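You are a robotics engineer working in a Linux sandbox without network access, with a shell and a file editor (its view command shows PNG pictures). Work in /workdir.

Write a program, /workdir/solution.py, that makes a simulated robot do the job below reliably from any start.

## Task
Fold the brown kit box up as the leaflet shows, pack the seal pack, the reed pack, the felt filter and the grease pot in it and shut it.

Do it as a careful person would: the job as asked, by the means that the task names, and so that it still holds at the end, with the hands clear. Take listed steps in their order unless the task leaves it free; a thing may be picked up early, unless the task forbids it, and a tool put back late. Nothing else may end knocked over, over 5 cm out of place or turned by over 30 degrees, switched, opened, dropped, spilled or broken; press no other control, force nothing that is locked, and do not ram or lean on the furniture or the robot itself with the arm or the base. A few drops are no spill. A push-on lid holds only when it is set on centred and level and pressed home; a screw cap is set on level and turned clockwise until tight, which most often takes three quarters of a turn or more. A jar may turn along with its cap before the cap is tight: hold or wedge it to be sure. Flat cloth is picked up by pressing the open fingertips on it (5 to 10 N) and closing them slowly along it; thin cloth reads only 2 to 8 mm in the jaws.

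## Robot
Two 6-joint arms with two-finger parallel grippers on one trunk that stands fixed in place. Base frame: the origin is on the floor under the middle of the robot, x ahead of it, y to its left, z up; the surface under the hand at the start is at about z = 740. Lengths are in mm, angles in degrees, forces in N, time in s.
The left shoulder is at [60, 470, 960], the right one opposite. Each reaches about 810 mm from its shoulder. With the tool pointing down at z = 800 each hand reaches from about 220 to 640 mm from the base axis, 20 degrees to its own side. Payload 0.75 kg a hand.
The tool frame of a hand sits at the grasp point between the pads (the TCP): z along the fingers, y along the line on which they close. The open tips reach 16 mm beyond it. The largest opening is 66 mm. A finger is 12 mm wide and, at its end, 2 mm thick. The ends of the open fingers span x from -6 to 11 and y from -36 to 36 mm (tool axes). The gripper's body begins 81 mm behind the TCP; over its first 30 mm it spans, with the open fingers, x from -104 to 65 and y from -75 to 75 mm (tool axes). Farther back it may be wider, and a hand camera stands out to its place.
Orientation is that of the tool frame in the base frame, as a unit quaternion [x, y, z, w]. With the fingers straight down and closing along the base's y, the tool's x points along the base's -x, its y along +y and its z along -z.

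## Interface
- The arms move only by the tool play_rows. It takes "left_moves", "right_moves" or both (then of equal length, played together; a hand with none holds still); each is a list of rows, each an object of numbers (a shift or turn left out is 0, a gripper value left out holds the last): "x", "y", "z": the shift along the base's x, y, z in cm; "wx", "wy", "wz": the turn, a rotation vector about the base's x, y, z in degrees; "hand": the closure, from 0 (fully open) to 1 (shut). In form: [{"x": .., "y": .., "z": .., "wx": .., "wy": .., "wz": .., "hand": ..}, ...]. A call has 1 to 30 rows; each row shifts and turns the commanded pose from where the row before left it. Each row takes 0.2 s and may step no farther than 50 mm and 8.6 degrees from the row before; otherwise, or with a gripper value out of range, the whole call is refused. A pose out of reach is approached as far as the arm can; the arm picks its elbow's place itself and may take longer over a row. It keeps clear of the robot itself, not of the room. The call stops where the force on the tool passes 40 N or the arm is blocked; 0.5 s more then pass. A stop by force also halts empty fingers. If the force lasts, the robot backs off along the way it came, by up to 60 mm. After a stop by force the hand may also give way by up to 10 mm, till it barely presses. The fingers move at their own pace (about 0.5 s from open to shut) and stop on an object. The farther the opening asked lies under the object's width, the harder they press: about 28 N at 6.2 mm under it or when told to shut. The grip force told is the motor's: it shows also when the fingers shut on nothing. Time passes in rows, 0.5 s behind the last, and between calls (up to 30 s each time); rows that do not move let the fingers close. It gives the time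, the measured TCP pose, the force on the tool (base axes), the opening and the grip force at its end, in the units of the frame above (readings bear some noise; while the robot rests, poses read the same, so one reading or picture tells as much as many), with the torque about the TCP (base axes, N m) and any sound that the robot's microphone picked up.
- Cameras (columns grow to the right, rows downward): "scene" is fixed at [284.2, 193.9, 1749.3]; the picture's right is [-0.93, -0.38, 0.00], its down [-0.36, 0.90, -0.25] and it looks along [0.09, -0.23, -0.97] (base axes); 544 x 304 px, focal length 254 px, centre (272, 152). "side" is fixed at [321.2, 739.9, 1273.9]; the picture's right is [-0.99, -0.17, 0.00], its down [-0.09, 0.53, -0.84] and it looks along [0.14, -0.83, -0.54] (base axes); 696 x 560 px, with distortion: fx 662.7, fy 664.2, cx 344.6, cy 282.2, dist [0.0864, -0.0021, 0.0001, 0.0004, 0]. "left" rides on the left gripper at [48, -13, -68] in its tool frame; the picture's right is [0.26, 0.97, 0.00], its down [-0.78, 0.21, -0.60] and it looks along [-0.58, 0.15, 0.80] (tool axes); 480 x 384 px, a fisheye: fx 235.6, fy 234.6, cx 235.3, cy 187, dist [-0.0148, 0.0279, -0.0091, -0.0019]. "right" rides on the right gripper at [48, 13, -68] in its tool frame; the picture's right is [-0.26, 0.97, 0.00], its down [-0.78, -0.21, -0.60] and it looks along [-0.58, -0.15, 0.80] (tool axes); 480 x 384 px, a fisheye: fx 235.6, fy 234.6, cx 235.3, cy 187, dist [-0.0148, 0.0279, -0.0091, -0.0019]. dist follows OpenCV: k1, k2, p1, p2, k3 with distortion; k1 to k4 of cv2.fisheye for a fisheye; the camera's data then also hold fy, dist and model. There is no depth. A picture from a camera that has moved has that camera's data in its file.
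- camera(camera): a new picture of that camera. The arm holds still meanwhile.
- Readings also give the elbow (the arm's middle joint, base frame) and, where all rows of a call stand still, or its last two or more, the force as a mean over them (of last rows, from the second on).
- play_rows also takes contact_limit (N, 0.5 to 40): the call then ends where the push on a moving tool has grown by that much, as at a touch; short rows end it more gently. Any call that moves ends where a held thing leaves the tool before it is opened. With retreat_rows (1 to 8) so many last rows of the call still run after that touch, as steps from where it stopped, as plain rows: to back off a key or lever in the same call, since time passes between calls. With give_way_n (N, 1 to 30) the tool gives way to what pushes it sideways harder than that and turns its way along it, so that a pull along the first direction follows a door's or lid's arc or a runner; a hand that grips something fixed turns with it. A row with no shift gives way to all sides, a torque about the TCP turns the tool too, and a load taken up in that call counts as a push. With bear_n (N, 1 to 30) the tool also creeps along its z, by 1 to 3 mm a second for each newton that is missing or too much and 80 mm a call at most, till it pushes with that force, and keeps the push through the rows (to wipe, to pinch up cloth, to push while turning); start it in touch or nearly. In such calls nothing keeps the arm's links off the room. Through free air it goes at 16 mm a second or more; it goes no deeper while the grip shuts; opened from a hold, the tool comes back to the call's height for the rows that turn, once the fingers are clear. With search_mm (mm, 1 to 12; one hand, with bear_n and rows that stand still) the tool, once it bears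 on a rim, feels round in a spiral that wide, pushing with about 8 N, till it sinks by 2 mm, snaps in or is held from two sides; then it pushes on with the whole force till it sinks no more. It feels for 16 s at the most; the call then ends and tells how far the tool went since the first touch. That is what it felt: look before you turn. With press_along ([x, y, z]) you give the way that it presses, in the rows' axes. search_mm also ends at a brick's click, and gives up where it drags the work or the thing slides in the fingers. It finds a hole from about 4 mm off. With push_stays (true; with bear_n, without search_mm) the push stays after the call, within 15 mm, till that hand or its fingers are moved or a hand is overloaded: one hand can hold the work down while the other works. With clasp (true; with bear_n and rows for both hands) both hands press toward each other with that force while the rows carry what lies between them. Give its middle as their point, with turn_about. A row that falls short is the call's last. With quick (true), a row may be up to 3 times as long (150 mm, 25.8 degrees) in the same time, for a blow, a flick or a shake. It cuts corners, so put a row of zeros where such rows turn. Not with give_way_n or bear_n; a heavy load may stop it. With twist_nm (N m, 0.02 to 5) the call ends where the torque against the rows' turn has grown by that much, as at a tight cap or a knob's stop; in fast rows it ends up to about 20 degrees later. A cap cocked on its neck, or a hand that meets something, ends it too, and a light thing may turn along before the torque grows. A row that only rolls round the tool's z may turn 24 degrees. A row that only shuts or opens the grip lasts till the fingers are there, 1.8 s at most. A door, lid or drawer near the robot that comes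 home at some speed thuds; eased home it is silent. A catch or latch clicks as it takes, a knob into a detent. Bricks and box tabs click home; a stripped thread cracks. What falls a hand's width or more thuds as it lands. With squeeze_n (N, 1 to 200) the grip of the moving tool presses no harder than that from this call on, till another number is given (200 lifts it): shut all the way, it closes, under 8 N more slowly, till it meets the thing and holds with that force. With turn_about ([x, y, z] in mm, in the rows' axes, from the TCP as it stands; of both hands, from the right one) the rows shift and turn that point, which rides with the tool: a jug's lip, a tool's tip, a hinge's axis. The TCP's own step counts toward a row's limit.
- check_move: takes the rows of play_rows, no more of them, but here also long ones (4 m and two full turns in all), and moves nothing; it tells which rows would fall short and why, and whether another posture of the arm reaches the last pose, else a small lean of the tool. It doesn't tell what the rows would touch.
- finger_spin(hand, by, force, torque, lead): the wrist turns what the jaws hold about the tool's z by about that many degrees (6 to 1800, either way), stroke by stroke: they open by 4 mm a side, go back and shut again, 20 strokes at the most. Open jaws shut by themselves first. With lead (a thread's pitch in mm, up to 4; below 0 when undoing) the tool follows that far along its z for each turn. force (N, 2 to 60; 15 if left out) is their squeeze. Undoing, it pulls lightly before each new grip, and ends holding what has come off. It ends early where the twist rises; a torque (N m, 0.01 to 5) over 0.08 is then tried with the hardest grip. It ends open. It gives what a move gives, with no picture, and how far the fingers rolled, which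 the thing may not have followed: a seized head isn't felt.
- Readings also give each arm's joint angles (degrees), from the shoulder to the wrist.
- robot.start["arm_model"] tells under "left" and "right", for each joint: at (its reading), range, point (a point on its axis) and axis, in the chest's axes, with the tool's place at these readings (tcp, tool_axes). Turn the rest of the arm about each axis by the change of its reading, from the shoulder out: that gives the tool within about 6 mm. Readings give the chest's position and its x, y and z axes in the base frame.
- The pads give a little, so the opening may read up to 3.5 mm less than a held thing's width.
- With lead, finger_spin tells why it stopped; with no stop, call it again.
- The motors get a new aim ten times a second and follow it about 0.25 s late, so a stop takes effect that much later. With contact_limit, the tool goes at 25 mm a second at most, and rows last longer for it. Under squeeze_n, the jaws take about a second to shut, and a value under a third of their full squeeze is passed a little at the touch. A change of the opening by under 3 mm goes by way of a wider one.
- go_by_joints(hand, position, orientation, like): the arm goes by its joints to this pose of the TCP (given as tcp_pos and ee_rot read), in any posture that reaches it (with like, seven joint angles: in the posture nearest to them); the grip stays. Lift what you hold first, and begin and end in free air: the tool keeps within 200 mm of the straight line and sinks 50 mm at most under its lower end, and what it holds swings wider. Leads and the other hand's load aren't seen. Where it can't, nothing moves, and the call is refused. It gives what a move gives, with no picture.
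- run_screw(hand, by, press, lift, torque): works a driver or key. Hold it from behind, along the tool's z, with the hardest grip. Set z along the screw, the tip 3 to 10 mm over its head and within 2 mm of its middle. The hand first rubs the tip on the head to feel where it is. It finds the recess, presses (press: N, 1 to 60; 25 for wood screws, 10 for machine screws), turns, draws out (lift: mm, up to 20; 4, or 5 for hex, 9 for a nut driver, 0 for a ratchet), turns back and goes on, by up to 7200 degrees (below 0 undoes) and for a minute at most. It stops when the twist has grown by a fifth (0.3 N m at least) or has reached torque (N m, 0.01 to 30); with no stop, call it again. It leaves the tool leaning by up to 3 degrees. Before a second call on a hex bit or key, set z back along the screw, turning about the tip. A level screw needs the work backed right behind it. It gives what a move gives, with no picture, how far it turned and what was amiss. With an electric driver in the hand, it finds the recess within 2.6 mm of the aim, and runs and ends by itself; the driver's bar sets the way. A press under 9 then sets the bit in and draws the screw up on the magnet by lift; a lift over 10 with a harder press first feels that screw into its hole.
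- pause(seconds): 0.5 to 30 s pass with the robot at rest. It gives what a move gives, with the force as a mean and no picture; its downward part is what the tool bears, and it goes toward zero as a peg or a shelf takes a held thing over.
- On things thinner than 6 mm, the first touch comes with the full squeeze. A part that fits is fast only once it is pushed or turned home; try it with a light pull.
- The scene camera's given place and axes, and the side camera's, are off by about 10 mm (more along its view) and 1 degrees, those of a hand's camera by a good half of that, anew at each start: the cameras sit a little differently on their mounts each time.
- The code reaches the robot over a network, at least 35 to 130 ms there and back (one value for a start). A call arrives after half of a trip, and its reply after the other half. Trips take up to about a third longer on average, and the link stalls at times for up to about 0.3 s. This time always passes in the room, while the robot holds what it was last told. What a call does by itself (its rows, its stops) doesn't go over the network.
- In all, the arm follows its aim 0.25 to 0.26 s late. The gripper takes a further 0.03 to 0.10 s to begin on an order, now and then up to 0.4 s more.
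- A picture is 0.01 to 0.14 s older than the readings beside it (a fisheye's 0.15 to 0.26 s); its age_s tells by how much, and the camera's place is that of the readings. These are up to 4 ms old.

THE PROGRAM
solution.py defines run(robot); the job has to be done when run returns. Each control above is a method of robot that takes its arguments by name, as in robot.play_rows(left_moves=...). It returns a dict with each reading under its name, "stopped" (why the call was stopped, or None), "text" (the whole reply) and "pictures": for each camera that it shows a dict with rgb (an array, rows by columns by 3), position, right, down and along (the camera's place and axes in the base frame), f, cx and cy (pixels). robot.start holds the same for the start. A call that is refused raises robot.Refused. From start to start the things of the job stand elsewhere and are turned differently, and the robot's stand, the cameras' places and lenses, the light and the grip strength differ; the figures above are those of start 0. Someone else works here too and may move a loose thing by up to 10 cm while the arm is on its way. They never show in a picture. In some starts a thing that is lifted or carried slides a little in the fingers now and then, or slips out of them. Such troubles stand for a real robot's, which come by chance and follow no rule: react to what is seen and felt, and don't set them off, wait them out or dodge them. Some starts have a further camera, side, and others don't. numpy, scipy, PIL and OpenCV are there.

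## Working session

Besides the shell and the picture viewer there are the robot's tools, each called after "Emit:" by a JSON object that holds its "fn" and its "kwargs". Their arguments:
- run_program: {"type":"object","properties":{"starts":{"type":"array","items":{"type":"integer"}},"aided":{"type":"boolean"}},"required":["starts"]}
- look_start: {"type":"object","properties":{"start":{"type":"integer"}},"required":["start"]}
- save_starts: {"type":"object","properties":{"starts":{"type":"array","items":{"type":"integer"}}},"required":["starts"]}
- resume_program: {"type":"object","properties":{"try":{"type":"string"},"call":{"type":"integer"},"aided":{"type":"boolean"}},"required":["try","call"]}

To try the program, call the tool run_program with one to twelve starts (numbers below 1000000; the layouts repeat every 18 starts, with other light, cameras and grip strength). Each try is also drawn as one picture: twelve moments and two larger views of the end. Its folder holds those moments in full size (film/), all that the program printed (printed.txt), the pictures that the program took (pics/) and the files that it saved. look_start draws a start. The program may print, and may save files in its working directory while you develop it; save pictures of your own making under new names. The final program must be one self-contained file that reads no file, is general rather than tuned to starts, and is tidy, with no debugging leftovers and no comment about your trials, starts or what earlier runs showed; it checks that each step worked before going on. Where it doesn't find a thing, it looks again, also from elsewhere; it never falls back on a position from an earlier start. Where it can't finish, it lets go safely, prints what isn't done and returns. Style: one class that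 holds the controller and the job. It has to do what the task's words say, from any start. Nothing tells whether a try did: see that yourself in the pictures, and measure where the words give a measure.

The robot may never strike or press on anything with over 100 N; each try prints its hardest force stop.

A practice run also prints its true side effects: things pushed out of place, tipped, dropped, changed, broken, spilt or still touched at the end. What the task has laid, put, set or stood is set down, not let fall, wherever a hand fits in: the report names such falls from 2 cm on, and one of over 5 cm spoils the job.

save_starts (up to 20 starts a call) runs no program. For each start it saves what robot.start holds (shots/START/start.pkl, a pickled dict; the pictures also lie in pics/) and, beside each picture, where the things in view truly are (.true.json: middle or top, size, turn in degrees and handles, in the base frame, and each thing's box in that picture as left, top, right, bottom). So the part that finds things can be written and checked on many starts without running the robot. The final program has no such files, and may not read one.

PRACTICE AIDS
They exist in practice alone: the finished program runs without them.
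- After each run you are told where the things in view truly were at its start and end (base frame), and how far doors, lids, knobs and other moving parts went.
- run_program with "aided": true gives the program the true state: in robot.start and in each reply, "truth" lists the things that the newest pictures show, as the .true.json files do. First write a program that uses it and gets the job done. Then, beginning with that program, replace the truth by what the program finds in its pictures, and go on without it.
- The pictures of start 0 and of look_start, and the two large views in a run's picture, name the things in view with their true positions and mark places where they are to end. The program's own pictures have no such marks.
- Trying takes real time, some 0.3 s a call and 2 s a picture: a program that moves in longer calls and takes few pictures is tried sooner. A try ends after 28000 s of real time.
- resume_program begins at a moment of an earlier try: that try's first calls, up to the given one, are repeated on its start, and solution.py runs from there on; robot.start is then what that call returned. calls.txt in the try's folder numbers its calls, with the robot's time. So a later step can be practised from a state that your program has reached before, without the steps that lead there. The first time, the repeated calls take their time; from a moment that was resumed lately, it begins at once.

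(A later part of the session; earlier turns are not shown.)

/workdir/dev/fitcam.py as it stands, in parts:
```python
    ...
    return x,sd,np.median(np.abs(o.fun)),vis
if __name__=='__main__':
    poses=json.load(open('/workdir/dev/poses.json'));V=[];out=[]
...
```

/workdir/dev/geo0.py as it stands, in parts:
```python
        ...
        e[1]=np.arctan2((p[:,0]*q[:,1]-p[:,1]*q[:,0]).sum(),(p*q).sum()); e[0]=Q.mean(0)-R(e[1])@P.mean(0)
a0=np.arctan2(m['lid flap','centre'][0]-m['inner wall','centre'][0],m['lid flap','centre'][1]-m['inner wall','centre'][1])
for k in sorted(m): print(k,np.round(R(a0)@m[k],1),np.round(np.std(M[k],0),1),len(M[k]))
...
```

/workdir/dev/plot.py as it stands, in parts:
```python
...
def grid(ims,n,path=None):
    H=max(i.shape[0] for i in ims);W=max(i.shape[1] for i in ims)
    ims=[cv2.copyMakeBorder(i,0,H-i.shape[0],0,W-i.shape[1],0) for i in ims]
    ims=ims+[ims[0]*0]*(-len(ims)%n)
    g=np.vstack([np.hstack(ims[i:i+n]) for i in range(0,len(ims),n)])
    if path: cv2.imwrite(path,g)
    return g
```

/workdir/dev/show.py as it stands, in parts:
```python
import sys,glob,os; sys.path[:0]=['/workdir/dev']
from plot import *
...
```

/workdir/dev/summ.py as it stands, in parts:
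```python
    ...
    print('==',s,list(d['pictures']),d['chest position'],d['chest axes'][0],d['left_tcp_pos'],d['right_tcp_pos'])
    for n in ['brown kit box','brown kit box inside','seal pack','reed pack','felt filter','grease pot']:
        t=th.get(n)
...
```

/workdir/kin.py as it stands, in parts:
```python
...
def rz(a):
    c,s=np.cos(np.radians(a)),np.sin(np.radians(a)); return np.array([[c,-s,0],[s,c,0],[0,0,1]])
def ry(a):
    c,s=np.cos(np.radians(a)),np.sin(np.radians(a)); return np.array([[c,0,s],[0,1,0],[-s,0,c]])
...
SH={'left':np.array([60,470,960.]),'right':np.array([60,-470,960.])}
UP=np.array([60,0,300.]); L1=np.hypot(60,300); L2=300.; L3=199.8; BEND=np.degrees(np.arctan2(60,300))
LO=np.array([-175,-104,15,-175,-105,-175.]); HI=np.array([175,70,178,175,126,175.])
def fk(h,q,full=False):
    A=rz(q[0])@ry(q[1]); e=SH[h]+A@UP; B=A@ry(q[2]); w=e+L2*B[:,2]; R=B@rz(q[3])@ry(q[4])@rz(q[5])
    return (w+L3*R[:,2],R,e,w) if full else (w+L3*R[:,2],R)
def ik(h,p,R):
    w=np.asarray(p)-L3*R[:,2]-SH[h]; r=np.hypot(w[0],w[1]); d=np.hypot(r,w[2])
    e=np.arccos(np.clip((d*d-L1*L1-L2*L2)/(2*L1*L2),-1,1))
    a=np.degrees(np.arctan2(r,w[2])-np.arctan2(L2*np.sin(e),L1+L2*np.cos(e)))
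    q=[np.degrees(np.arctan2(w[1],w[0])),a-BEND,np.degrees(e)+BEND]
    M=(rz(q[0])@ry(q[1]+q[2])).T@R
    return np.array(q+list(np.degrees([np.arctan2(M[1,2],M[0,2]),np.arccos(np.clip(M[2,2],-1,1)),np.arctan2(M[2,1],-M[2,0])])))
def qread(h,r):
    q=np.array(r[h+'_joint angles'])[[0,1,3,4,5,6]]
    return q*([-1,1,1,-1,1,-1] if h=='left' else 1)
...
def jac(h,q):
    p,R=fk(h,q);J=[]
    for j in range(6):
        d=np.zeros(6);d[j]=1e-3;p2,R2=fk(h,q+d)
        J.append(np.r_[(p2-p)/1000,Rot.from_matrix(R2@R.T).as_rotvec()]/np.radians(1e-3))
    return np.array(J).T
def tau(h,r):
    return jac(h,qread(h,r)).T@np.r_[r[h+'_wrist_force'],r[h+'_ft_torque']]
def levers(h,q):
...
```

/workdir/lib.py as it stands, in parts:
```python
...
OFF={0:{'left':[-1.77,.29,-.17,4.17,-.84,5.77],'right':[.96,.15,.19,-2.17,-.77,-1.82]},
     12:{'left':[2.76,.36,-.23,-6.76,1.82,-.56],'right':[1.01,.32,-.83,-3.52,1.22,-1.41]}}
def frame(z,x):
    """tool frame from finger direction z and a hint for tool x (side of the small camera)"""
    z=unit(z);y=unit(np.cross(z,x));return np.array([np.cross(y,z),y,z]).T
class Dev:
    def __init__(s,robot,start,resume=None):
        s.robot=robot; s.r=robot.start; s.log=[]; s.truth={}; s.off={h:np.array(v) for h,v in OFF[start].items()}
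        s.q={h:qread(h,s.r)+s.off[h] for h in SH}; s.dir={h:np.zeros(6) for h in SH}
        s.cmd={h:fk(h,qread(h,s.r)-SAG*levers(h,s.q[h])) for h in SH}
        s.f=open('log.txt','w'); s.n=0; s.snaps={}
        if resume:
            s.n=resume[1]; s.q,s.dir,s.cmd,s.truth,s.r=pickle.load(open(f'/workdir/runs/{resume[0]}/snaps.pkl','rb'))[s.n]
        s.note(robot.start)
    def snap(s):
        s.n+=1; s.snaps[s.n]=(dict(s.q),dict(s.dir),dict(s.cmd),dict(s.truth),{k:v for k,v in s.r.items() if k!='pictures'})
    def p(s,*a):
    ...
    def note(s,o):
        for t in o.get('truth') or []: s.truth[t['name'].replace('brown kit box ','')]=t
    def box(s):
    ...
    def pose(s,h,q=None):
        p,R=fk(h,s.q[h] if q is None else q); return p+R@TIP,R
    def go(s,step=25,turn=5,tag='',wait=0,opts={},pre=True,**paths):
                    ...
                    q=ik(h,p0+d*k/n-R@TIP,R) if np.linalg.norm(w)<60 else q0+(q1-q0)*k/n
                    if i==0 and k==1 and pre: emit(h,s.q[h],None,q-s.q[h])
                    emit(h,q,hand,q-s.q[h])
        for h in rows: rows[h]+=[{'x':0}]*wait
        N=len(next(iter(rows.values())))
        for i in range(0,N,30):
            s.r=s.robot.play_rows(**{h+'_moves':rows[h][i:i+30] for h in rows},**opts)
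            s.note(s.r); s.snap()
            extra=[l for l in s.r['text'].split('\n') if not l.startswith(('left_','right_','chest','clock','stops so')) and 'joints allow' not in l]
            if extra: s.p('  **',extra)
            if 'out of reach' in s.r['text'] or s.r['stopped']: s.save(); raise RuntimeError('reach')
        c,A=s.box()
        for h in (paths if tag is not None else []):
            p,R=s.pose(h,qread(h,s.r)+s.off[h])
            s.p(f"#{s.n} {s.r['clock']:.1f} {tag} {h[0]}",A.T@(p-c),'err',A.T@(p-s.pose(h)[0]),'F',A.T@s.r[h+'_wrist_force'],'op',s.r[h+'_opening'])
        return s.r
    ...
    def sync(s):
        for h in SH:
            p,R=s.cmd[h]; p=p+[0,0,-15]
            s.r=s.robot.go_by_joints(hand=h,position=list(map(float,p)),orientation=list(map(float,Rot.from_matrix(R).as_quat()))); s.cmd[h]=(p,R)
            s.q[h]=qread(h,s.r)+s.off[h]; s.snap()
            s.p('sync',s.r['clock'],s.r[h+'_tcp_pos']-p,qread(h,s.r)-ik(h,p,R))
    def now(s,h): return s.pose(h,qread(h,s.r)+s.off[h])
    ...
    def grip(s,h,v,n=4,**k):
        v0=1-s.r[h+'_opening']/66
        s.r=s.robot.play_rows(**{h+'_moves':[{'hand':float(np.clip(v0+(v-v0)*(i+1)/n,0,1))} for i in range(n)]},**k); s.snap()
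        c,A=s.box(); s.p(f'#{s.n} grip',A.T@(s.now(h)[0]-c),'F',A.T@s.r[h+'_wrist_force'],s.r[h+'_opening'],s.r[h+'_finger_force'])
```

View /workdir/tmp/a.png

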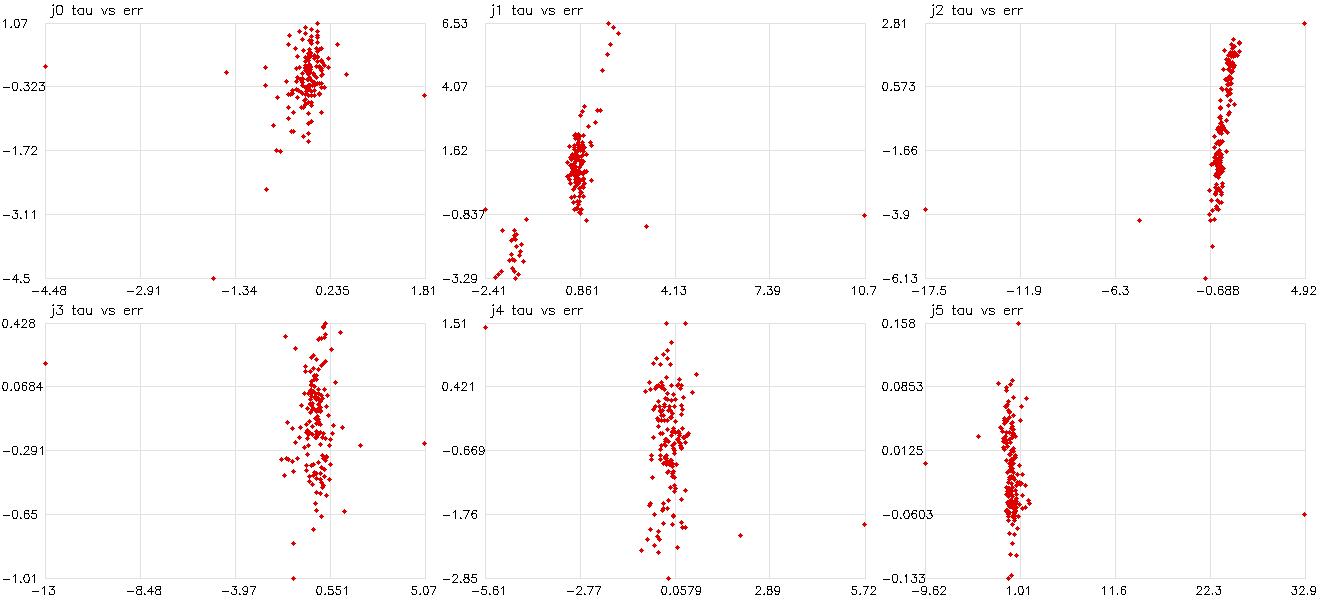

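```bash
cd /workdir && cat > dev/sim.py <<'E'
"""My own rough stand-in for the robot and the box (development only)."""
import sys; sys.path[:0]=['/workdir','/workdir/dev']
import numpy as np, mujoco, cv2
from kin import *
from scipy.spatial import ConvexHull
from plot import grid
f3=lambda v:' '.join(f'{x/1000:.6f}' for x in np.ravel(v))
KP=np.array([360,363,327,60,174,212.]); FR=KP*np.radians([.13,1.0,.57,.17,.2,.27])
def rect(a,b,c,d): return [(a,c),(b,c),(b,d),(a,d)]
def panels():
    P={'base':(None,None,None,rect(-91.5,91.5,-81.5,81.5),0)}
    for n,s in (('right',1),('left',-1)):
        P[n+' side']=('base',(91.5*s,0),(0,-s),rect(91.5*s,144.5*s,-78.2,78.2),156)
        for e,t in (('front',-1),('back',1)):
            P[f'{n} {e} ear']=(n+' side',(120*s,78.2*t),(t,0),[(u*s,v*t) for u,v in [(93.5,78.2),(143,78.2),(143,118),(133.5,138.2),(93.5,138.2)]],50)
    P['front wall']=('base',(0,-81.5),(-1,0),rect(-91.5,91.5,-134.6,-81.5),183)
    P['wall top']=('front wall',(0,-134.6),(-1,0),rect(-89.5,89.5,-141.2,-134.6),179)
    P['inner wall']=('wall top',(0,-141.2),(-1,0),[(-89.5,-141.2),(89.5,-141.2),(86,-192.7),(-86,-192.7)],179)
    P['back wall']=('base',(0,81.5),(1,0),rect(-91.5,91.5,81.5,134.7),183)
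    P['lid']=('back wall',(0,134.7),(1,0),rect(-87,87,134.7,287.7),174)
    for n,s in (('right',1),('left',-1)):
        P[n+' lid wing']=('lid',(87*s,200),(0,-s),[(u*s,v) for u,v in [(87,140),(108,150),(120,166),(132,189),(132,264),(87,281)]],141)
    P['lid flap']=('lid',(0,287.7),(1,0),[(-82,287.7),(82,287.7),(70,333),(-70,333)],164)
    return P
PAN=panels(); NAMES=list(PAN)[1:]
ITEMS={'seal pack':('box',(29,25,10),'.2 .3 .8'),'reed pack':('box',(31,17,9),'.1 .6 .3'),'felt filter':('cylinder',(20.5,10),'.9 .9 .9'),'grease pot':('cylinder',(18.5,10.5),'.8 .1 .1')}
def xml(mu=.5,mub=.45):
    mesh=[]
    def body(n,o):
        par,h,ax,poly,L=PAN[n];h=np.array(h if h else (0,0),float);k=n.replace(' ','_');poly=np.array(poly)-h
        if n in('base','front wall','wall top','back wall','lid') or 'side' in n:
            g=f'type="box" pos="{f3([*poly.mean(0),0])}" size="{f3([*np.ptp(poly,axis=0)/2,1.5])}"'
        else:
            mesh.append(f'<mesh name="{k}" vertex="{f3([[*p,z] for p in poly for z in(-1.5,1.5)])}"/>');g=f'type="mesh" mesh="{k}"'
        j=f'<joint name="{n}" axis="{ax[0]} {ax[1]} 0" range="-60 140" damping="{L*3e-5}" armature="{L*1e-6}" frictionloss="{L*2e-5}" solreflimit=".004 1"/>' if par else '<joint name="box" type="free" armature=".0005"/>'
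        return f'<body name="{n}" pos="{f3([*(h-o),0])}">{j}<geom name="{n}" {g} density="170" friction="{mu}" rgba=".75 .58 .38 1"/>'+''.join(body(c,h) for c in PAN if PAN[c][0]==n)+'</body>'
    box=body('base',np.zeros(2))
    def bx(name,x,y,z,col='.25 .25 .28'): return f'<geom name="{name}" class="r" type="box" pos="{f3([np.mean(x),np.mean(y),np.mean(z)])}" size="{f3([np.ptp(x)/2,np.ptp(y)/2,np.ptp(z)/2])}" rgba="{col} 1"/>'
    for s in (1,-1):
        mesh.append(f'<mesh name="f{s}" vertex="{f3([[x,y*s,z] for z,X,Y in ((16,(-3,8),(0,2)),(-25,(-20,22),(2,19)),(-48,(-28,28),(3,23)),(-72,(-25,25),(3,23))) for x in X for y in Y])}"/>')
    arms='';act='';eq=''
    for h in SH:
        J=lambda i,a:f'<joint name="{h}{i}" axis="{a}" armature="{KP[i]*.003}" damping="{KP[i]*.1}" frictionloss="{FR[i]}" solimpfriction=".999 .9999 .001" solreffriction=".004 1"/>'
        I=lambda m,p:f'<inertial mass="{m}" pos="{f3(p)}" diaginertia=".002 .002 .002"/>'
        cy=-14 if h=='left' else 14
        fing=''.join(f'<body name="{h}f{s}">{I(.01,[0,0,-40])}<joint name="{h}f{s}" type="slide" axis="0 {s} 0" range="0 .033" armature="3" damping="250"/><geom name="{h} finger{s}" class="r" type="mesh" mesh="f{s}" rgba=".15 .15 .18 1"/></body>' for s in(1,-1))
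        arms+=f'''<body pos="{f3(SH[h])}">{I(.1,[0,0,0])}{J(0,"0 0 1")}<body>{J(1,"0 1 0")}{I(.79,.68*UP)}<geom class="r" name="{h} upper" type="box" pos=".02 0 .17" size=".025 .03 .13" contype="0" conaffinity="0"/>
<body pos="{f3(UP)}">{J(2,"0 1 0")}{I(.74,[0,0,186])}{bx(h+' forearm',(-22,22),(-28,28),(20,235))}<body pos="0 0 .3">{J(3,"0 0 1")}{I(.001,[0,0,0])}{bx(h+' wrist',(-25,25),(-35,35),(-60,18))}<body>{J(4,"0 1 0")}{I(.12,[0,0,45])}{bx(h+' neck',(-35,22),(-28,28),(20,62))}
<body name="{h}" pos="0 0 .1998">{J(5,"0 0 1")}{I(.6,[-12,0,-85])}{bx(h+' rail',(-26,28),(-75,75),(-98,-72))}{bx(h+' motor',(-24,24),(-24,24),(-135,-98))}{bx(h+' cam',(30,65),(cy-10,cy+10),(-90,-65),'.2 .3 .6')}{bx(h+' bigcam',(-104,-55),(-24,24),(-132,-90),'.5 .25 .25')}{bx(h+' bracket',(-60,-24),(-12,12),(-135,-120))}{fing}</body></body></body></body></body></body>'''
        act+=''.join(f'<position joint="{h}{i}" kp="{KP[i]}"/>' for i in range(6))+f'<position joint="{h}f1" kp="18000" forcerange="-56 56"/>'
        eq+=f'<joint joint1="{h}f1" joint2="{h}f-1" solref=".004 1" solimp=".99 .999 .001"/>'
    items=''.join(f'<body name="{n}"><freejoint name="{n}"/><geom name="{n}" type="{t}" size="{f3(s)}" mass=".03" rgba="{c} 1" friction=".5"/></body>' for n,(t,s,c) in ITEMS.items())
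    return f'''<mujoco><option timestep=".002" integrator="implicitfast" cone="elliptic" impratio="20"/><default><geom solref=".004 1" solimp=".98 .998 .001"/><default class="r"><geom friction=".9" rgba=".3 .3 .33 1"/></default></default>
<asset>{''.join(mesh)}</asset><worldbody><geom name="bench" type="box" pos=".6 0 .72" size=".36 .8 .02" friction="{mub}" rgba=".3 .55 .42 1"/><geom name="plate" type="box" pos=".06 0 .815" size=".15 .6 .025" rgba=".4 .4 .4 1"/>{box}{arms}{items}</worldbody>
<contact><exclude body1="leftf1" body2="leftf-1"/><exclude body1="rightf1" body2="rightf-1"/></contact>
<equality>{eq}{''.join(f'<joint name="{n}" joint1="{n}" polycoef="1.5708 0 0 0 0" active="false" solref=".004 1" solimp=".95 .99 .001"/>' for n in('front wall','wall top','inner wall'))}</equality><actuator>{act}</actuator></mujoco>'''
class Refused(Exception): pass
class Sim:
    Refused=Refused
    def __init__(s,pose=(409,-28,-171),items=None,off=None,my=1.2,**k):
        s.m=m=mujoco.MjModel.from_xml_string(xml(**k));s.d=d=mujoco.MjData(m)
        s.off=off or {h:np.zeros(6) for h in SH}
        d.joint('box').qpos[:]=[pose[0]/1e3,pose[1]/1e3,.7415,np.cos(np.radians(pose[2])/2),0,0,np.sin(np.radians(pose[2])/2)]
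        for n,p in zip(ITEMS,items or [(495,354,-125),(653,356,-38),(459,-431,0),(387,-447,0)]):
            d.joint(n).qpos[:]=[p[0]/1e3,p[1]/1e3,.751,np.cos(np.radians(p[2])/2),0,0,np.sin(np.radians(p[2])/2)]
        s.qa={h:np.array([m.joint(f'{h}{i}').qposadr[0] for i in range(6)]) for h in SH};s.va={h:np.array([m.joint(f'{h}{i}').dofadr[0] for i in range(6)]) for h in SH};s.ca={'left':0,'right':7}
        s.hq=np.array([m.joint(n).qposadr[0] for n in NAMES]);s.hj=np.array([m.joint(n).id for n in NAMES]);s.My=np.array([PAN[n][4] for n in NAMES])*my/1000
        s.rest=np.zeros(len(NAMES));s.mx=s.rest+8.5;s.cmd={};s.hits={};s.film=[];s.sound=''
        for h,y in (('left',1),('right',-1)):
            q=ik(h,[325,160*y,1030],np.diag([-1.,1,-1]));d.qpos[s.qa[h]]=np.radians(q+s.off[h]);d.ctrl[s.ca[h]:s.ca[h]+6]=np.radians(q+s.off[h]);s.cmd[h]=fk(h,q)
            d.ctrl[s.ca[h]+6]=d.joint(h+'f1').qpos[0]=d.joint(h+'f-1').qpos[0]=.033
        s.gn=[m.geom(i).name for i in range(m.ngeom)];s.own=[('left' if n.startswith('left') else 'right') if n not in PAN and n.split()[0] in SH else None for n in s.gn]
        s.advance(d.ctrl.copy(),.5);s.start=s.read()
    def angles(s): return np.degrees(s.d.qpos[s.hq])
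    def forces(s):
        F={h:np.zeros(3) for h in SH};f=np.zeros(6);c=s.d.contact
        for i,(a,b) in enumerate(c.geom):
            if s.own[a] or s.own[b]:
                mujoco.mj_contactForce(s.m,s.d,i,f);w=c.frame[i].reshape(3,3).T@f[:3]
                if s.own[a]:F[s.own[a]]-=w
                if s.own[b]:F[s.own[b]]+=w
                k=(s.gn[a],s.gn[b]) if s.own[a] else (s.gn[b],s.gn[a]);s.hits[k]=max(s.hits.get(k,0),f[0])
        return F
    def advance(s,c1,T):
        c0=s.d.ctrl.copy();n=max(1,round(T/.02));d=s.d
        for i in range(n):
            d.ctrl[:]=c0+(c1-c0)*(i+1)/n
            a=s.angles();s.mx=np.maximum(s.mx,a);y=.47*s.mx+4.5
            s.rest=np.clip(s.rest,a-y,a+np.minimum(y,30));s.rest+=np.maximum(np.minimum(.6*a,a-8.5)-s.rest,0)*.02/6
            s.m.jnt_stiffness[s.hj]=s.My/np.radians(y);s.m.qpos_spring[s.hq]=np.radians(s.rest)
            mujoco.mj_step(s.m,d,10)
            if not d.eq_active[-1] and abs(a[6:9]-90).max()<14:
                c=np.radians(np.cumsum(a[6:9]))
                if abs(-81.5-np.cos(c)@[53.1,6.6,53]+74.9)<1.2 and np.sin(c)@[53.1,6.6,53]<1.5: d.eq_active[-3:]=1;s.sound='a click'
        return s.forces()
    def read(s,stop=None):
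        r={'stopped':stop,'text':(stop or '')+s.sound,'clock':s.d.time,'pictures':{}};F=s.forces();s.sound=''
        for h in SH:
            q=np.round((np.degrees(s.d.qpos[s.qa[h]])-s.off[h])/.088)*.088;p,R=fk(h,q)
            e=np.clip((s.d.qfrc_bias-s.d.qfrc_actuator)[s.va[h]]-jac(h,q)[:3].T@F[h],-FR,FR)
            J=jac(h,q)[:3,:3]
            r.update({h+'_tcp_pos':list(p.round(1)),h+'_ee_rot':list(Rot.from_matrix(R).as_quat().round(3)),h+'_joint angles':list(np.insert(q*([-1,1,1,-1,1,-1] if h=='left' else 1),2,0).round(1)),
                      h+'_wrist_force':list((F[h]+np.linalg.solve(J.T,e*[.7,.4,.6,0,0,0][:6])[:3] if 0 else F[h]+np.linalg.solve(J.T,e[:3]*[.7,.35,.5])+np.random.normal(0,.4,3)).round(1)),h+'_ft_torque':[0,0,0],
                      h+'_opening':round(2000*s.d.joint(h+'f1').qpos[0],1),h+'_finger_force':round(max(0,-s.d.actuator_force[s.ca[h]+6]/2),1)})
        return r
    def play_rows(s,left_moves=None,right_moves=None,squeeze_n=None):
        rows={h:v for h,v in (('left',left_moves),('right',right_moves)) if v};n=len(next(iter(rows.values())));stop=None
        assert n<=30 and all(len(v)==n for v in rows.values())
        for h in rows:
            if squeeze_n: s.m.actuator_forcerange[s.ca[h]+6,0]=-2*min(28,squeeze_n)
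        for i in range(n):
            c=s.d.ctrl.copy()
            for h in rows:
                r=rows[h][i];dp=np.array([r.get(k,0) for k in 'xyz'])*10;w=np.array([r.get('w'+k,0) for k in 'xyz'],float)
                if np.linalg.norm(dp)>50 or np.linalg.norm(w)>8.6: raise Refused(f'row too long {dp} {w}')
                s.cmd[h]=(s.cmd[h][0]+dp,Rot.from_rotvec(w,degrees=True).as_matrix()@s.cmd[h][1]);q=ik(h,*s.cmd[h]);a=s.ca[h]
                alt=q*[1,1,1,1,-1,1]-np.sign(q)*[0,0,0,180,0,180];now=np.degrees(c[a:a+6])
                if abs(alt-now).max()<abs(q-now).max(): q=alt
                if (q<LO).any() or (q>HI).any() or abs(q-now).max()>90: stop=f'out of reach {h} {q.round()}';break
                c[a:a+6]=np.radians(q+s.off[h])
                if 'hand' in r: c[a+6]=.033*(1-r['hand'])-.004*(r['hand']>=1)
            if stop: break
            F=s.advance(c,.2)
            if max(np.linalg.norm(f) for f in F.values())>36:
                stop='the force on the tool passed its limit'
                for h in SH:
                    q=s.d.qpos[s.qa[h]]+s.d.qfrc_bias[s.va[h]]/KP;s.d.ctrl[s.ca[h]:s.ca[h]+6]=q;s.cmd[h]=fk(h,np.degrees(q)-s.off[h])
                break
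        s.advance(s.d.ctrl.copy(),.5);return s.read(stop)
    def go_by_joints(s,hand,position,orientation):
        s.cmd[hand]=(np.array(position),Rot.from_quat(orientation).as_matrix());c=s.d.ctrl.copy();a=s.ca[hand];c[a:a+6]=np.radians(ik(hand,*s.cmd[hand])+s.off[hand])
        s.advance(c,1);s.advance(c,.5);return s.read()
    def pause(s,seconds):
        s.advance(s.d.ctrl.copy(),.3);a=s.angles();s.rest+=np.maximum(np.minimum(.6*a,a-8.5)-s.rest,0)*(1-np.exp(-seconds/6));s.d.time+=seconds-.6;s.advance(s.d.ctrl.copy(),.3);return s.read()
    def truth(s):
        q=s.d.joint('box').qpos;R=Rot.from_quat(q[[4,5,6,3]]).as_matrix()
        T=[dict(name='brown kit box',centre=list((q[:3]*1000).round(1)),yaw=round(np.degrees(np.arctan2(R[1,0],R[0,0])),1),tilt=round(np.degrees(np.arccos(min(1,R[2,2])))))]
        for n in ITEMS:
            q=s.d.joint(n).qpos;R=Rot.from_quat(q[[4,5,6,3]]).as_matrix();T.append(dict(name=n,centre=list((q[:3]*1000).round(1)),yaw=round(np.degrees(np.arctan2(R[1,0],R[0,0])),1)))
        return T+[dict(name='brown kit box '+n,now=round(a,1)) for n,a in zip(NAMES,s.angles())]
    def camera(s,camera): return {'truth':s.truth(),'pictures':{},'text':'','stopped':None}
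    def hulls(s):
        if not hasattr(s,'H'):
            s.H=[];m=s.m
            for g in range(m.ngeom):
                z=m.geom_size[g];t=m.geom_type[g]
                if t==7: i=m.geom_dataid[g];V=m.mesh_vert[m.mesh_vertadr[i]:m.mesh_vertadr[i]+m.mesh_vertnum[i]].astype(float)
                elif t==6: V=np.array([[a,b,c] for a in(-1,1) for b in(-1,1) for c in(-1,1)])*z
                else: V=np.array([[z[0]*np.cos(a),z[0]*np.sin(a),c*z[1]] for a in np.arange(12)*np.pi/6 for c in(-1,1)])
                F=[]
                for e in np.unique(ConvexHull(V).equations.round(4),axis=0):
                    P=V[abs(V@e[:3]+e[3])<2e-4]
                    if len(P)<3: continue
                    c=P.mean(0);a=P[0]-c;b=np.cross(e[:3],a);F.append((e[:3],P[np.argsort(np.arctan2((P-c)@b,(P-c)@a))]))
                s.H.append(F)
        return s.H
    def draw(s,az=-150,el=30,at=None,W=400,H=300,scale=.85,text=''):
        """orthographic view from azimuth az (base frame)"""
        at=np.array([*s.d.joint('box').qpos[:2],.8]) if at is None else np.array(at)/1000
        e=rz(az)@ry(-el);A=np.array([e[:,1],-e[:,2],-e[:,0]]);im=np.full((H,W,3),235,np.uint8);Z=np.full((H,W),1e9);yy,xx=np.mgrid[:H,:W]
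        for g,F in enumerate(s.hulls()):
            if s.gn[g]=='plate' and abs(az)>90 and el<80 or 'upper' in s.gn[g]: continue
            R=s.d.geom_xmat[g].reshape(3,3)
            for n,P in F:
                nw=R@n;nc=A@nw
                if nc[2]>-1e-3: continue
                Q=((P@R.T+s.d.geom_xpos[g]-at)@A.T)*1000*scale+[W/2,H/2,0];x0,y0=np.clip(Q[:,:2].min(0)-1,0,[W,H]).astype(int);x1,y1=np.clip(Q[:,:2].max(0)+2,0,[W,H]).astype(int)
                if x1<=x0 or y1<=y0: continue
                M=np.zeros((y1-y0,x1-x0),np.uint8);pts=((Q[:,:2]-[x0,y0])*16).astype(np.int32);cv2.fillConvexPoly(M,pts,1,shift=4);cv2.polylines(M,[pts],True,2,shift=4)
                z=np.clip(Q[0,2]-((xx[y0:y1,x0:x1]-Q[0,0])*nc[0]+(yy[y0:y1,x0:x1]-Q[0,1])*nc[1])/nc[2],Q[:,2].min(),Q[:,2].max());k=(M>0)&(z<Z[y0:y1,x0:x1])
                col=s.m.geom_rgba[g,2::-1]*255*(.85+.3*nw@[-.4,.3,.85]);Z[y0:y1,x0:x1][k]=z[k];im[y0:y1,x0:x1][k]=np.clip(np.outer(np.where(M[k]==2,.6,1),col),0,255)
        cv2.putText(im,text,(3,12),0,.42,(0,0,200));return im
if __name__=='__main__':
    import time;s=Sim();t=time.time();r=s.play_rows(left_moves=[{'z':-.5}]*30);print(time.time()-t,r);t=time.time()
    grid([s.draw(),s.draw(0,90,scale=.5)],2,'/workdir/tmp/a.png');print(time.time()-t)
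E
python3 dev/sim.py | sed 's/np.float64//g'
```

```text
0.6134252548217773 {'stopped': None, 'text': '', 'clock': 6.999999999999451, 'pictures': {}, 'left_tcp_pos': [(324.9), (160.4), (880.3)], 'left_ee_rot': [(0.0), (1.0), (0.001), (-0.001)], 'left_joint angles': [(49.5), (17.4), (0.0), (102.2), (0.0), (60.5), (49.5)], 'left_wrist_force': [(1.0), (-0.8), (4.7)], 'left_ft_torque': [0, 0, 0], 'left_opening': (66.0), 'left_finger_force': 0, 'right_tcp_pos': [(325.0), (-160.2), (1029.6)], 'right_ee_rot': [(0.0), (1.0), (-0.0), (-0.0)], 'right_joint angles': [(49.5), (9.4), (0.0), (83.8), (0.0), (86.9), (49.5)], 'right_wrist_force': [(-0.0), (0.2), (4.2)], 'right_ft_torque': [0, 0, 0], 'right_opening': (66.0), 'right_finger_force': (0.0)}
0.07970237731933594
```

```bash
cd /workdir && cat > core.py <<'E'
from collections import namedtuple
from types import SimpleNamespace

import cv2
import numpy as np
from scipy.ndimage import map_coordinates
from scipy.optimize import least_squares
from scipy.spatial.transform import Rotation

# ---------------------------------------------------------------- the arms
BENCH = 740.0
UP = np.array([0.0, 0.0, 1.0])
SHOULDER = {"left": np.array([60.0, 470.0, 960.0]), "right": np.array([60.0, -470.0, 960.0])}
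UPPER_ARM, FOREARM, HAND = np.array([60.0, 0.0, 300.0]), 300.0, 199.8
TIP = np.array([2.0, 0.0, 16.0])                    # middle of the fingertips, tool frame
OPEN = 66.0
JOINT_MIN = np.array([-175, -104, 15, -175, -105, -175])
JOINT_MAX = np.array([175, 70, 178, 175, 126, 175])
SAG = np.array([0, 0.158, 0.175, 0.95, 0.33, 0.27])  # degrees per N m of gravity
DRAG = np.array([0.13, 0.4, 0.57, 0.17, 0.2, 0.27])  # degrees by which friction holds a joint back
DRAG_PER_LOAD = np.array([0, 0.11, 0, 0, 0, 0])

Pose = namedtuple("Pose", "tip axes gap")


def sin(degrees):
    return np.sin(np.radians(degrees))


def cos(degrees):
    return np.cos(np.radians(degrees))


def unit(vector):
    return np.asarray(vector, float) / np.linalg.norm(vector)


def about_z(degrees):
    c, s = cos(degrees), sin(degrees)
    return np.array([[c, -s, 0], [s, c, 0], [0, 0, 1]])


def about_y(degrees):
    c, s = cos(degrees), sin(degrees)
    return np.array([[c, 0, s], [0, 1, 0], [-s, 0, c]])


def turned(vector):
    return Rotation.from_rotvec(vector, degrees=True).as_matrix()


def turn_between(start, end):
    return Rotation.from_matrix(end @ start.T).as_rotvec(degrees=True)


def forward(hand, q):
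    """TCP, tool axes, elbow and wrist at the joint angles q."""
    upper = about_z(q[0]) @ about_y(q[1])
    fore = upper @ about_y(q[2])
    elbow = SHOULDER[hand] + upper @ UPPER_ARM
    wrist = elbow + FOREARM * fore[:, 2]
    axes = fore @ about_z(q[3]) @ about_y(q[4]) @ about_z(q[5])
    return wrist + HAND * axes[:, 2], axes, elbow, wrist


def inverse(hand, pose):
    """Joint angles for a pose; a pose out of reach gives an elbow below its range."""
    wrist = pose.tip - pose.axes @ (TIP + HAND * UP) - SHOULDER[hand]
    upper, bend = np.linalg.norm(UPPER_ARM), np.arctan2(UPPER_ARM[0], UPPER_ARM[2])
    elbow = np.arccos(np.clip((wrist @ wrist - upper**2 - FOREARM**2) / (2 * upper * FOREARM), -1, 1))
    lean = np.arctan2(np.hypot(*wrist[:2]), wrist[2])
    lean -= np.arctan2(FOREARM * np.sin(elbow), upper + FOREARM * np.cos(elbow))
    q = np.degrees([np.arctan2(wrist[1], wrist[0]), lean - bend, elbow + bend])
    m = (about_z(q[0]) @ about_y(q[1] + q[2])).T @ pose.axes
    rest = [np.arctan2(m[1, 2], m[0, 2]), np.arccos(np.clip(m[2, 2], -1, 1)), np.arctan2(m[2, 1], -m[2, 0])]
    return np.r_[q, np.degrees(rest)]


def pose_at(hand, q, gap=0.0):
    tcp, axes = forward(hand, q)[:2]
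    return Pose(tcp + axes @ TIP, axes, gap)


def gravity(hand, q):
    """Moment of the arm's own weight about each joint (N m)."""
    _, tool, elbow, wrist = forward(hand, q)
    shoulder, fore = SHOULDER[hand], about_z(q[0]) @ about_y(q[1] + q[2])
    axes = np.array([UP, fore[:, 1], fore[:, 1], fore[:, 2], (fore @ about_z(q[3]))[:, 1], tool[:, 2]])
    joints = np.array([shoulder, shoulder, elbow, wrist, wrist, wrist])
    moments = np.zeros(6)
    for mass, centre, n in ((0.79, shoulder + 0.68 * (elbow - shoulder), 2), (0.74, elbow + 0.62 * (wrist - elbow), 4),
                            (0.12, wrist + 45 * tool[:, 2], 5), (0.62, wrist + tool @ [-12, 0, 115], 6)):
        lever = centre - joints[:n]
        moments[:n] += mass * 9.81e-3 * (lever[:, 0] * axes[:n, 1] - lever[:, 1] * axes[:n, 0])
    return moments


# ---------------------------------------------------------------- the box
# Box frame: the origin is on the bench under the middle of the base, u runs across the box away from the robot,
# v towards the lid. A panel is given as it lies in the flat blank; its angle is 0 flat and 90 in the shut box.
CARD = 3.0
Panel = namedtuple("Panel", "parent hinge out outline")


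def blank():
    def strip(half, near, far, far_half=None):
        return [(-half, near), (half, near), (far_half or half, far), (-(far_half or half), far)]

    panels = {
        "base": (None, (0, 0), (0, 1), strip(91.5, -81.5, 81.5)),
        "front wall": ("base", (0, -81.5), (0, -1), strip(91.5, -81.5, -134.6)),
        "wall top": ("front wall", (0, -134.6), (0, -1), strip(89.5, -134.6, -141.2)),
        "inner wall": ("wall top", (0, -141.2), (0, -1), strip(89.5, -141.2, -193.5, 86)),
        "back wall": ("base", (0, 81.5), (0, 1), strip(91.5, 81.5, 134.7)),
        "lid": ("back wall", (0, 134.7), (0, 1), strip(87, 134.7, 287.7)),
        "flap": ("lid", (0, 287.7), (0, 1), strip(82, 287.7, 333, 70)),
    }
    ear = [(93.5, 78.2), (143, 78.2), (143, 118), (133.5, 138.2), (93.5, 138.2)]
    wing = [(87, 281), (87, 140), (108, 150), (120, 166), (132, 189), (132, 264)]
    side = [(91.5, -78.2), (91.5, 78.2), (144.5, 78.2), (144.5, -78.2)]
    for name, s in SIDES.items():
        panels[f"{name} side"] = ("base", (91.5 * s, 0), (s, 0), np.multiply(side, (s, 1)))
        panels[f"{name} wing"] = ("lid", (87 * s, 0), (s, 0), np.multiply(wing, (s, 1)))
        for end, t in ENDS.items():
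            panels[f"{name} {end} ear"] = (f"{name} side", (0, 78.2 * t), (0, t), np.multiply(ear, (s, t)))
    return {name: Panel(parent, np.array([*hinge, CARD / 2]), np.array([*out, 0.0]), np.array(outline, float))
            for name, (parent, hinge, out, outline) in panels.items()}


SIDES, ENDS = {"far": 1, "near": -1}, {"front": -1, "back": 1}
PANELS = blank()


def folded(name, angles):
    """Turn and shift that take a panel from the flat blank to its place at these crease angles."""
    panel = PANELS[name]
    if panel.parent is None:
        return np.eye(3), np.zeros(3)
    turn, shift = folded(panel.parent, angles)
    fold = turned(np.cross(panel.out, UP) * angles.get(name, 0.0))
    return turn @ fold, shift + turn @ (panel.hinge - fold @ panel.hinge)


def on_panel(name, angles, out, along=0.0, off=0.0):
    """The point `out` from a panel's crease, at `along` in the crease's direction, `off` its outer face."""
    panel = PANELS[name]
    turn, shift = folded(name, angles)
    return turn @ (panel.hinge + out * panel.out + along * np.abs(panel.out[[1, 0, 2]]) - (off + CARD / 2) * UP) + shift


class Setback(Exception):
    """A step did not go as it should."""


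class Core:
    def __init__(self, robot):
        self.robot, self.reading = robot, robot.start
        self.arms = {}
        for hand in SHOULDER:
            self.arms[hand] = SimpleNamespace(offset=np.zeros(6))
            self.adopt(hand)
        self.heard = ""

    # ------------------------------------------------------------ moving the arms
    def joints(self, hand):
        q = np.array(self.reading[f"{hand}_joint angles"])[[0, 1, 3, 4, 5, 6]]
        return q * [-1, 1, 1, -1, 1, -1] if hand == "left" else q

    def measured(self, hand):
        return pose_at(hand, self.joints(hand) + self.arms[hand].offset, self.reading[f"{hand}_opening"])

    def aimed(self, hand):
        arm = self.arms[hand]
        return pose_at(hand, arm.aim + arm.offset, arm.gap)

    def force(self, hand):
        return np.array(self.reading[f"{hand}_wrist_force"])

    def adopt(self, hand):
        """Take the measured pose as the aim, as the robot does at the start and after a stop."""
        arm, q = self.arms[hand], self.joints(hand)
        arm.aim, arm.drift, arm.gap = q, np.zeros(6), self.reading[f"{hand}_opening"]
        arm.command = forward(hand, q - SAG * gravity(hand, q))[:2]

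    def row(self, hand, aim, gap, heading):
        """The row that brings the joints to `aim`, leading them by their sag and their friction."""
        arm, load = self.arms[hand], gravity(hand, aim)
        arm.drift = np.clip(arm.drift + heading / 0.15, -1, 1)
        q = aim - SAG * load + arm.drift * (DRAG + DRAG_PER_LOAD * np.abs(load))
        tcp, axes = forward(hand, q)[:2]
        step = np.r_[(tcp - arm.command[0]) / 10, turn_between(arm.command[1], axes)]
        row = dict(zip(("x", "y", "z", "wx", "wy", "wz"), step.tolist()))
        if abs(gap - arm.gap) > 0.5:
            row["hand"] = float(np.clip(1 - gap / OPEN, 0, 1))
        arm.aim, arm.gap, arm.command = aim, gap, (tcp, axes)
        return row

    def reachable(self, hand, pose, margin=3.0):
        q = inverse(hand, pose) - self.arms[hand].offset
        return bool(np.all(q > JOINT_MIN + margin) and np.all(q < JOINT_MAX - margin))

    def play(self, tracks, **options):
        """Play a list of (joint angles, gap) for each hand."""
        for hand, track in tracks.items():
            if any(np.any(q < JOINT_MIN + 2) or np.any(q > JOINT_MAX - 2) for q, _ in track):
                raise Setback(f"the {hand} arm cannot reach")
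            tracks[hand] = [(self.arms[hand].aim, self.arms[hand].gap)] + track
        for first in range(0, max(map(len, tracks.values())), 30):
            moves = {f"{hand}_moves": [self.row(hand, *track[i], track[max(i, 1)][0] - track[max(i, 1) - 1][0])
                                       for i in range(first, min(first + 30, len(track)))]
                     for hand, track in tracks.items()}
            self.reading = self.robot.play_rows(**moves, **options)
            self.heard += self.reading["text"]
            if self.reading["stopped"] or "out of reach" in self.reading["text"]:
                for hand in SHOULDER:
                    self.adopt(hand)
                raise Setback(f"a move was stopped: {self.reading['stopped']}")

    def move(self, paths, step=20.0, turn=6.0, **options):
        """Move hands in straight lines through their lists of poses, by at most `step` and `turn` a row."""
        last, tracks = {hand: self.aimed(hand) for hand in paths}, {hand: [] for hand in paths}
        for goals in zip(*paths.values()):
            legs = {hand: (goal.tip - last[hand].tip, turn_between(last[hand].axes, goal.axes))
                    for hand, goal in zip(paths, goals)}
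            count = 1 + int(max(max(np.linalg.norm(d) / step, np.linalg.norm(w) / turn) for d, w in legs.values()))
            for (hand, (d, w)), goal in zip(legs.items(), goals):
                for t in np.arange(1, count + 1) / count:
                    pose = Pose(last[hand].tip + t * d, turned(t * w) @ last[hand].axes, goal.gap)
                    tracks[hand].append((inverse(hand, pose) - self.arms[hand].offset, goal.gap))
                last[hand] = goal
        self.play(tracks, **options)

    def go(self, hand, *poses, **options):
        self.move({hand: poses}, **options)

    def shift(self, hand, by, gap=None, **options):
        """Shift a hand along the box's axes."""
        pose = self.aimed(hand)
        self.go(hand, Pose(pose.tip + self.axes @ by, pose.axes, pose.gap if gap is None else gap), **options)

    def swing(self, goals):
        """Take hands through free air to new poses: the tips go straight, the wrists turn the way their joints allow."""
        tracks, ends = {}, {hand: inverse(hand, goal) - self.arms[hand].offset for hand, goal in goals.items()}
        count = 2 + int(max(max(np.linalg.norm(goals[hand].tip - self.aimed(hand).tip) / 30,
                                np.linalg.norm(ends[hand] - self.arms[hand].aim) / 4.5) for hand in goals))
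        for hand, goal in goals.items():
            arm, start, tracks[hand] = self.arms[hand], self.aimed(hand), []
            for t in np.arange(1, count + 1) / count:
                q = arm.aim + t * (ends[hand] - arm.aim)
                pose = Pose(start.tip + t * (goal.tip - start.tip), forward(hand, q + arm.offset)[1], goal.gap)
                tracks[hand].append((inverse(hand, pose) - arm.offset, goal.gap))
        self.play(tracks)

    def anchor(self, hand):
        """Give the robot the command anew as a whole pose, so that rows start from a known one."""
        tcp, axes = self.arms[hand].command
        self.reading = self.robot.go_by_joints(hand=hand, position=tcp.tolist(),
                                               orientation=Rotation.from_matrix(axes).as_quat().tolist())

    def wait(self, seconds):
        self.reading = self.robot.pause(seconds=seconds)

    def press(self, hand, newtons):
        """Lower a hand that is about to touch till it bears down with this force; gives the tip's height."""
        for _ in range(10):
            missing = newtons + 4.0 - self.force(hand)[2]
            if missing < 1.0:
                return self.measured(hand).tip[2] - BENCH
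            self.shift(hand, [0, 0, -np.clip(missing / 1.6, 2.0, 7.0)], step=4)
        raise Setback(f"the {hand} hand finds nothing to press on")

    # ------------------------------------------------------------ places on the box
    def set_box(self, x, y, yaw):
        """Note where the box lies; at yaw 0 its lid is towards the left arm."""
        lid_left = cos(yaw) > 0
        self.origin, self.yaw = np.array([x, y, BENCH]), yaw
        self.axes = about_z(yaw) @ np.diag([1.0 if lid_left else -1.0, 1, 1])
        self.hand = {"front": "right", "back": "left"} if lid_left else {"front": "left", "back": "right"}

    def local(self, point):
        return self.axes.T @ (point - self.origin)

    def pose(self, point, fingers, camera, gap=0.0, finger=None):
        """A pose from box coordinates: the tips' middle is at `point`, or else the tip that lies towards `finger`.

        The fingers point along `fingers`, and the hand's camera stands out towards `camera`.
        """
        z = unit(self.axes @ fingers)
        y = unit(np.cross(z, self.axes @ camera))
        tip = self.origin + self.axes @ point
        if finger is not None:
            tip = tip - y * gap / 2 * np.sign(y @ self.axes @ finger)
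        return Pose(tip, np.array([np.cross(y, z), y, z]).T, gap)
E
cat > dev/aid.py <<'E'
"""Development wrapper: truth instead of vision, logging, stage snapshots."""
import sys,pickle,copy,traceback,inspect,os
sys.path[:0]=['/workdir','/workdir/dev']
from core import *
from lib import OFF
np.set_printoptions(precision=1,suppress=True,linewidth=200)
class Count:
    def __init__(s,robot,n=0): s.r=robot; s.n=n; s.start=robot.start; s.Refused=robot.Refused
    def __getattr__(s,k):
        def f(**a): s.n+=1; return getattr(s.r,k)(**a)
        return f
def canon(n,yaw):
    n=n.replace('brown kit box ','').replace('lid wing','wing').replace('lid flap','flap')
    a,b=('far','near') if cos(yaw)>0 else ('near','far')
    return n.replace('right',a).replace('left',b)
class Aid:
    quiet=False
    def setup(s,off=None,resume=None,log='log.txt'):
        s.sim=s.robot if hasattr(s.robot,'hits') else None
        s.robot=Count(s.robot); s.logf=open(log,'w') if log else sys.stdout; s.snaps={}; s.frames=[]; s.true={}; s.data=[]; s.items_true={}
        if resume:
            s.__dict__.update(pickle.load(open(f'/workdir/runs/{resume[0]}/snaps.pkl','rb'))[resume[1]]); s.robot.n=resume[1]
        elif off:
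            for h in SHOULDER: s.arms[h].offset=np.array(off[h],float)
    def say(s,*a): print(*a,file=s.logf,flush=True)
    def snap(s):
        s.snaps[s.robot.n]=copy.deepcopy({k:({a:b for a,b in v.items() if a!='pictures'} if k=='reading' else v) for k,v in s.__dict__.items() if k not in('robot','sim','logf','snaps','frames','data')})
    def where(s):
        f=[f for f in inspect.stack(0) if f.function not in('where','play','move','go','shift','swing','<lambda>')][0]; return f'{f.function}:{f.lineno}'
    def play(s,tracks,**o):
        try: super().play(tracks,**o)
        except Setback as e:
            for h,t in tracks.items(): s.say('  range',h,np.min([q for q,_ in t],0),np.max([q for q,_ in t],0))
            raise
        finally:
            w=s.where()
            for h in tracks:
                a=s.arms[h];m=s.measured(h);s.data.append((h,[q for q,_ in tracks[h]],a.command,a.drift,s.joints(h),s.force(h),w))
                if not s.quiet and hasattr(s,'origin'): s.say(f"#{s.robot.n} {s.reading['clock']:.0f}s {w} {'F' if h==s.hand['front'] else 'B'}",s.local(m.tip).round(),'e',s.axes.T@(m.tip-s.aimed(h).tip),'f',(s.axes.T@s.force(h)).round(),f'g{m.gap:.0f}')
            x=[l for l in s.reading['text'].split('\n') if l and not l.startswith(('left_','right_','chest','clock','stops so')) and 'joints allow' not in l]
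            if x: s.say('  **',x)
            if s.sim:
                bad={f'{a}/{b}':round(f) for (a,b),f in s.sim.hits.items() if 'finger' not in a or 'finger' in b or s.sim.own[s.sim.gn.index(b)] or b=='plate'}; s.sim.hits={}
                if bad: s.say('  !! HIT',w,bad)
                s.frames.append((f'{s.robot.n} {w}',s.sim.d.qpos.copy()))
            else: s.snap()
    def peek(s,cam='scene',update=True):
        o=s.robot.camera(camera=cam); T=o['truth']; b=next((t for t in T if t['name']=='brown kit box'),None)
        if b and update: s.set_box(*b['centre'][:2],b['yaw'])
        new={canon(t['name'],s.yaw):float(t['now']) for t in T if 'now' in t}; s.true.update(new)
        s.items_true.update({t['name']:t for t in T if 'kit box' not in t['name']})
        s.say(f'#{s.robot.n}  >>',b and (np.array(b['centre']).tolist(),float(b['yaw']),b['tilt']),{k:round(v) for k,v in new.items() if abs(v)>1.5})
        if not s.sim: s.snap(); s.frames.append((str(s.robot.n),b,dict(s.true),{h:(s.joints(h)+s.arms[h].offset,s.reading[h+'_opening']) for h in SHOULDER},dict(s.items_true)))
    def attempt(s,f):
        try: f()
        except Exception: s.say(traceback.format_exc(-3)[-700:])
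        if not s.sim:
            for n in ('snaps','frames','data'): pickle.dump(getattr(s,n),open(n+'.pkl','wb'))
E
cat > job.py <<'E'
from core import *


def leaning(u, v):
    """Direction of fingers that point down and by these angles towards +u and +v."""
    return np.array([np.tan(np.radians(u)), np.tan(np.radians(v)), -1.0])


class Job(Core):
    def hold(self, hand, u, v, fingers, camera, newtons=16):
        self.travel(hand, self.pose([u, v, 40], fingers, camera))
        self.go(hand, self.pose([u, v, 4], fingers, camera), step=9)
        self.press(hand, newtons)

    def travel(self, hand, goal, height=90):
        now = self.aimed(hand)
        if now.tip[2] < BENCH + height - 5:
            self.shift(hand, [0, 0, BENCH + height - now.tip[2]])
        self.swing({hand: goal._replace(tip=np.r_[goal.tip[:2], max(goal.tip[2], BENCH + height)])})
        self.go(hand, goal)

    def prise(self, hand, name, width, along, fingers, camera, upto=45, preload=9):
        out = PANELS[name].out
        def at(point): return self.pose(point, fingers, camera, OPEN, out)
        edge = on_panel(name, {}, width, along)
        self.travel(hand, at(edge + 8 * out + 25 * UP))
        self.go(hand, at(edge + 8 * out + 3 * UP), step=7)
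        self.press(hand, 3)
        floor = self.measured(hand).tip[2] - at(edge).tip[2]
        self.say('floor',floor)
        self.go(hand, at(edge - preload * out + (floor - 1) * UP), step=3)
        for A in ((5,10),(20,30,upto)):
            self.go(hand, *[at(on_panel(name, {name: a}, width - preload, along) + (floor+preload*sin(a)*.5) * UP) for a in A], step=4)
            self.peek(hand)
        return floor

    def sweep(self, hand, name, width, along, fingers, camera, start, floor=0):
        out = PANELS[name].out
        def at(point): return self.pose(point + floor * UP, fingers, camera, OPEN, out)
        def touch(a):
            return on_panel(name, {name: a}, width, along) - 11 * UP if a < 90 else on_panel(name, {name: a}, width - 11, along)
        self.go(hand, at(touch(start) + 12 * out + 20*UP), at(touch(start) + 12 * out),step=8)
        self.peek(hand)
        self.go(hand, *[at(touch(a)) for a in np.linspace(start, 144, 12)], step=9)
        self.peek(hand)
        self.wait(15)
        self.go(hand, at(touch(110)), at(touch(80)+4*out), at(touch(80)+20*out+ 45 * UP), step=15)
        self.peek(hand)

    def sides(self):
        F, B = self.hand["front"], self.hand["back"]
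        self.hold(B, 0, -10, leaning(8, -30), [0, -1, 0])
        for side, s in SIDES.items():
            fingers = about_z(-6*s) @ leaning(-s * (8 if s > 0 else 2), 30)
            camera = about_z(-6*s) @ [0, 1, 0]
            floor = self.prise(F, f"{side} side", 53, -35, fingers, camera)
            self.sweep(F, f"{side} side", 53, -50, fingers, camera, 19, floor)
E
cat > dev/try.py <<'E'
import sys; sys.path[:0]=['/workdir','/workdir/dev']
from aid import *; from job import *; from sim import Sim,mujoco; from plot import grid
class D(Aid,Job): pass
def new(pose=(409,-28,-171),log=None,**k):
    j=D(Sim(pose,**k)); j.setup(log=log)
    for h in SHOULDER: j.anchor(h)
    j.peek(); return j
def store(j,name):
    f=j.logf;j.logf=None;r=j.robot;j.robot=None;pickle.dump(j,open(f'/workdir/tmp/{name}.pkl','wb'));j.logf=f;j.robot=r
def load(name):
    j=pickle.load(open(f'/workdir/tmp/{name}.pkl','rb'));j.logf=sys.stdout;j.robot=Count(j.sim);j.frames=[];return j
def film(j,idx=None,views=((-160,30),),n=4,**k):
    F=j.frames;idx=np.unique(np.linspace(0,len(F)-1,12//len(views)).round().astype(int)) if idx is None else idx;ims=[];q0=j.sim.d.qpos.copy()
    for i in idx:
        j.sim.d.qpos[:]=F[i][1];mujoco.mj_kinematics(j.sim.m,j.sim.d)
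        ims+=[j.sim.draw(*v,text=F[i][0],**k) for v in views]
    j.sim.d.qpos[:]=q0;grid(ims,n,'/workdir/tmp/a.png')
E
mv dev/try.py dev/tr.py; cat > /tmp/t.py <<'E'
import sys; sys.path[:0]=['/workdir/dev']
from tr import *
j=new(); j.attempt(j.sides); film(j)
E
time python3 /tmp/t.py
```

```text
#3  >> ([409.0, -28.0, 741.5], -171.0, 0) {}
#4 8s travel:19 B [-0. -9. 87.] e [-0.4  0.6 -2.6] f [-7.  8.  6.] g-1
#5 9s travel:20 B [-1. -9. 37.] e [-0.7  0.9 -3.1] f [1. 0. 4.] g-1
#6 11s hold:12 B [  0. -10.   6.] e [ 0.5 -0.4  1.7] f [-9. 10. 13.] g-1
#7 12s press:269 B [  2. -12.   6.] e [ 1.9 -1.9  6. ] f [-12.  11.  20.] g-1
#8 18s travel:19 F [119. -32.  85.] e [-0.7 -0.7 -5.3] f [-10. -12.   7.] g66
#9 20s travel:20 F [119. -33.  24.] e [-1.3 -1.2 -5.2] f [0. 2. 2.] g66
  range left [ -36.2   59.5   51.   -31.1   51.7 -128.4] [ -36.2   61.9   51.3  -30.3   53.4 -127.1]
#10 21s prise:27 F [119. -32.   8.] e [0. 0. 0.] f [ 0.  0. -0.] g66
  ** ['the force on the tool passed its limit']
Traceback (most recent call last):
  File "/workdir/core.py", line 231, in move
    self.play(tracks, **options)
    ~~~~~~~~~^^^^^^^^^^^^^^^^^^^
  File "/workdir/dev/aid.py", line 31, in play
    try: super().play(tracks,**o)
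         ~~~~~~~~~~~~^^^^^^^^^^^^
  File "/workdir/core.py", line 217, in play
    raise Setback(f"a move was stopped: {self.reading['stopped']}")
core.Setback: a move was stopped: the force on the tool passed its limit

real	0m3.755s
user	0m3.695s
sys	0m0.109s
```

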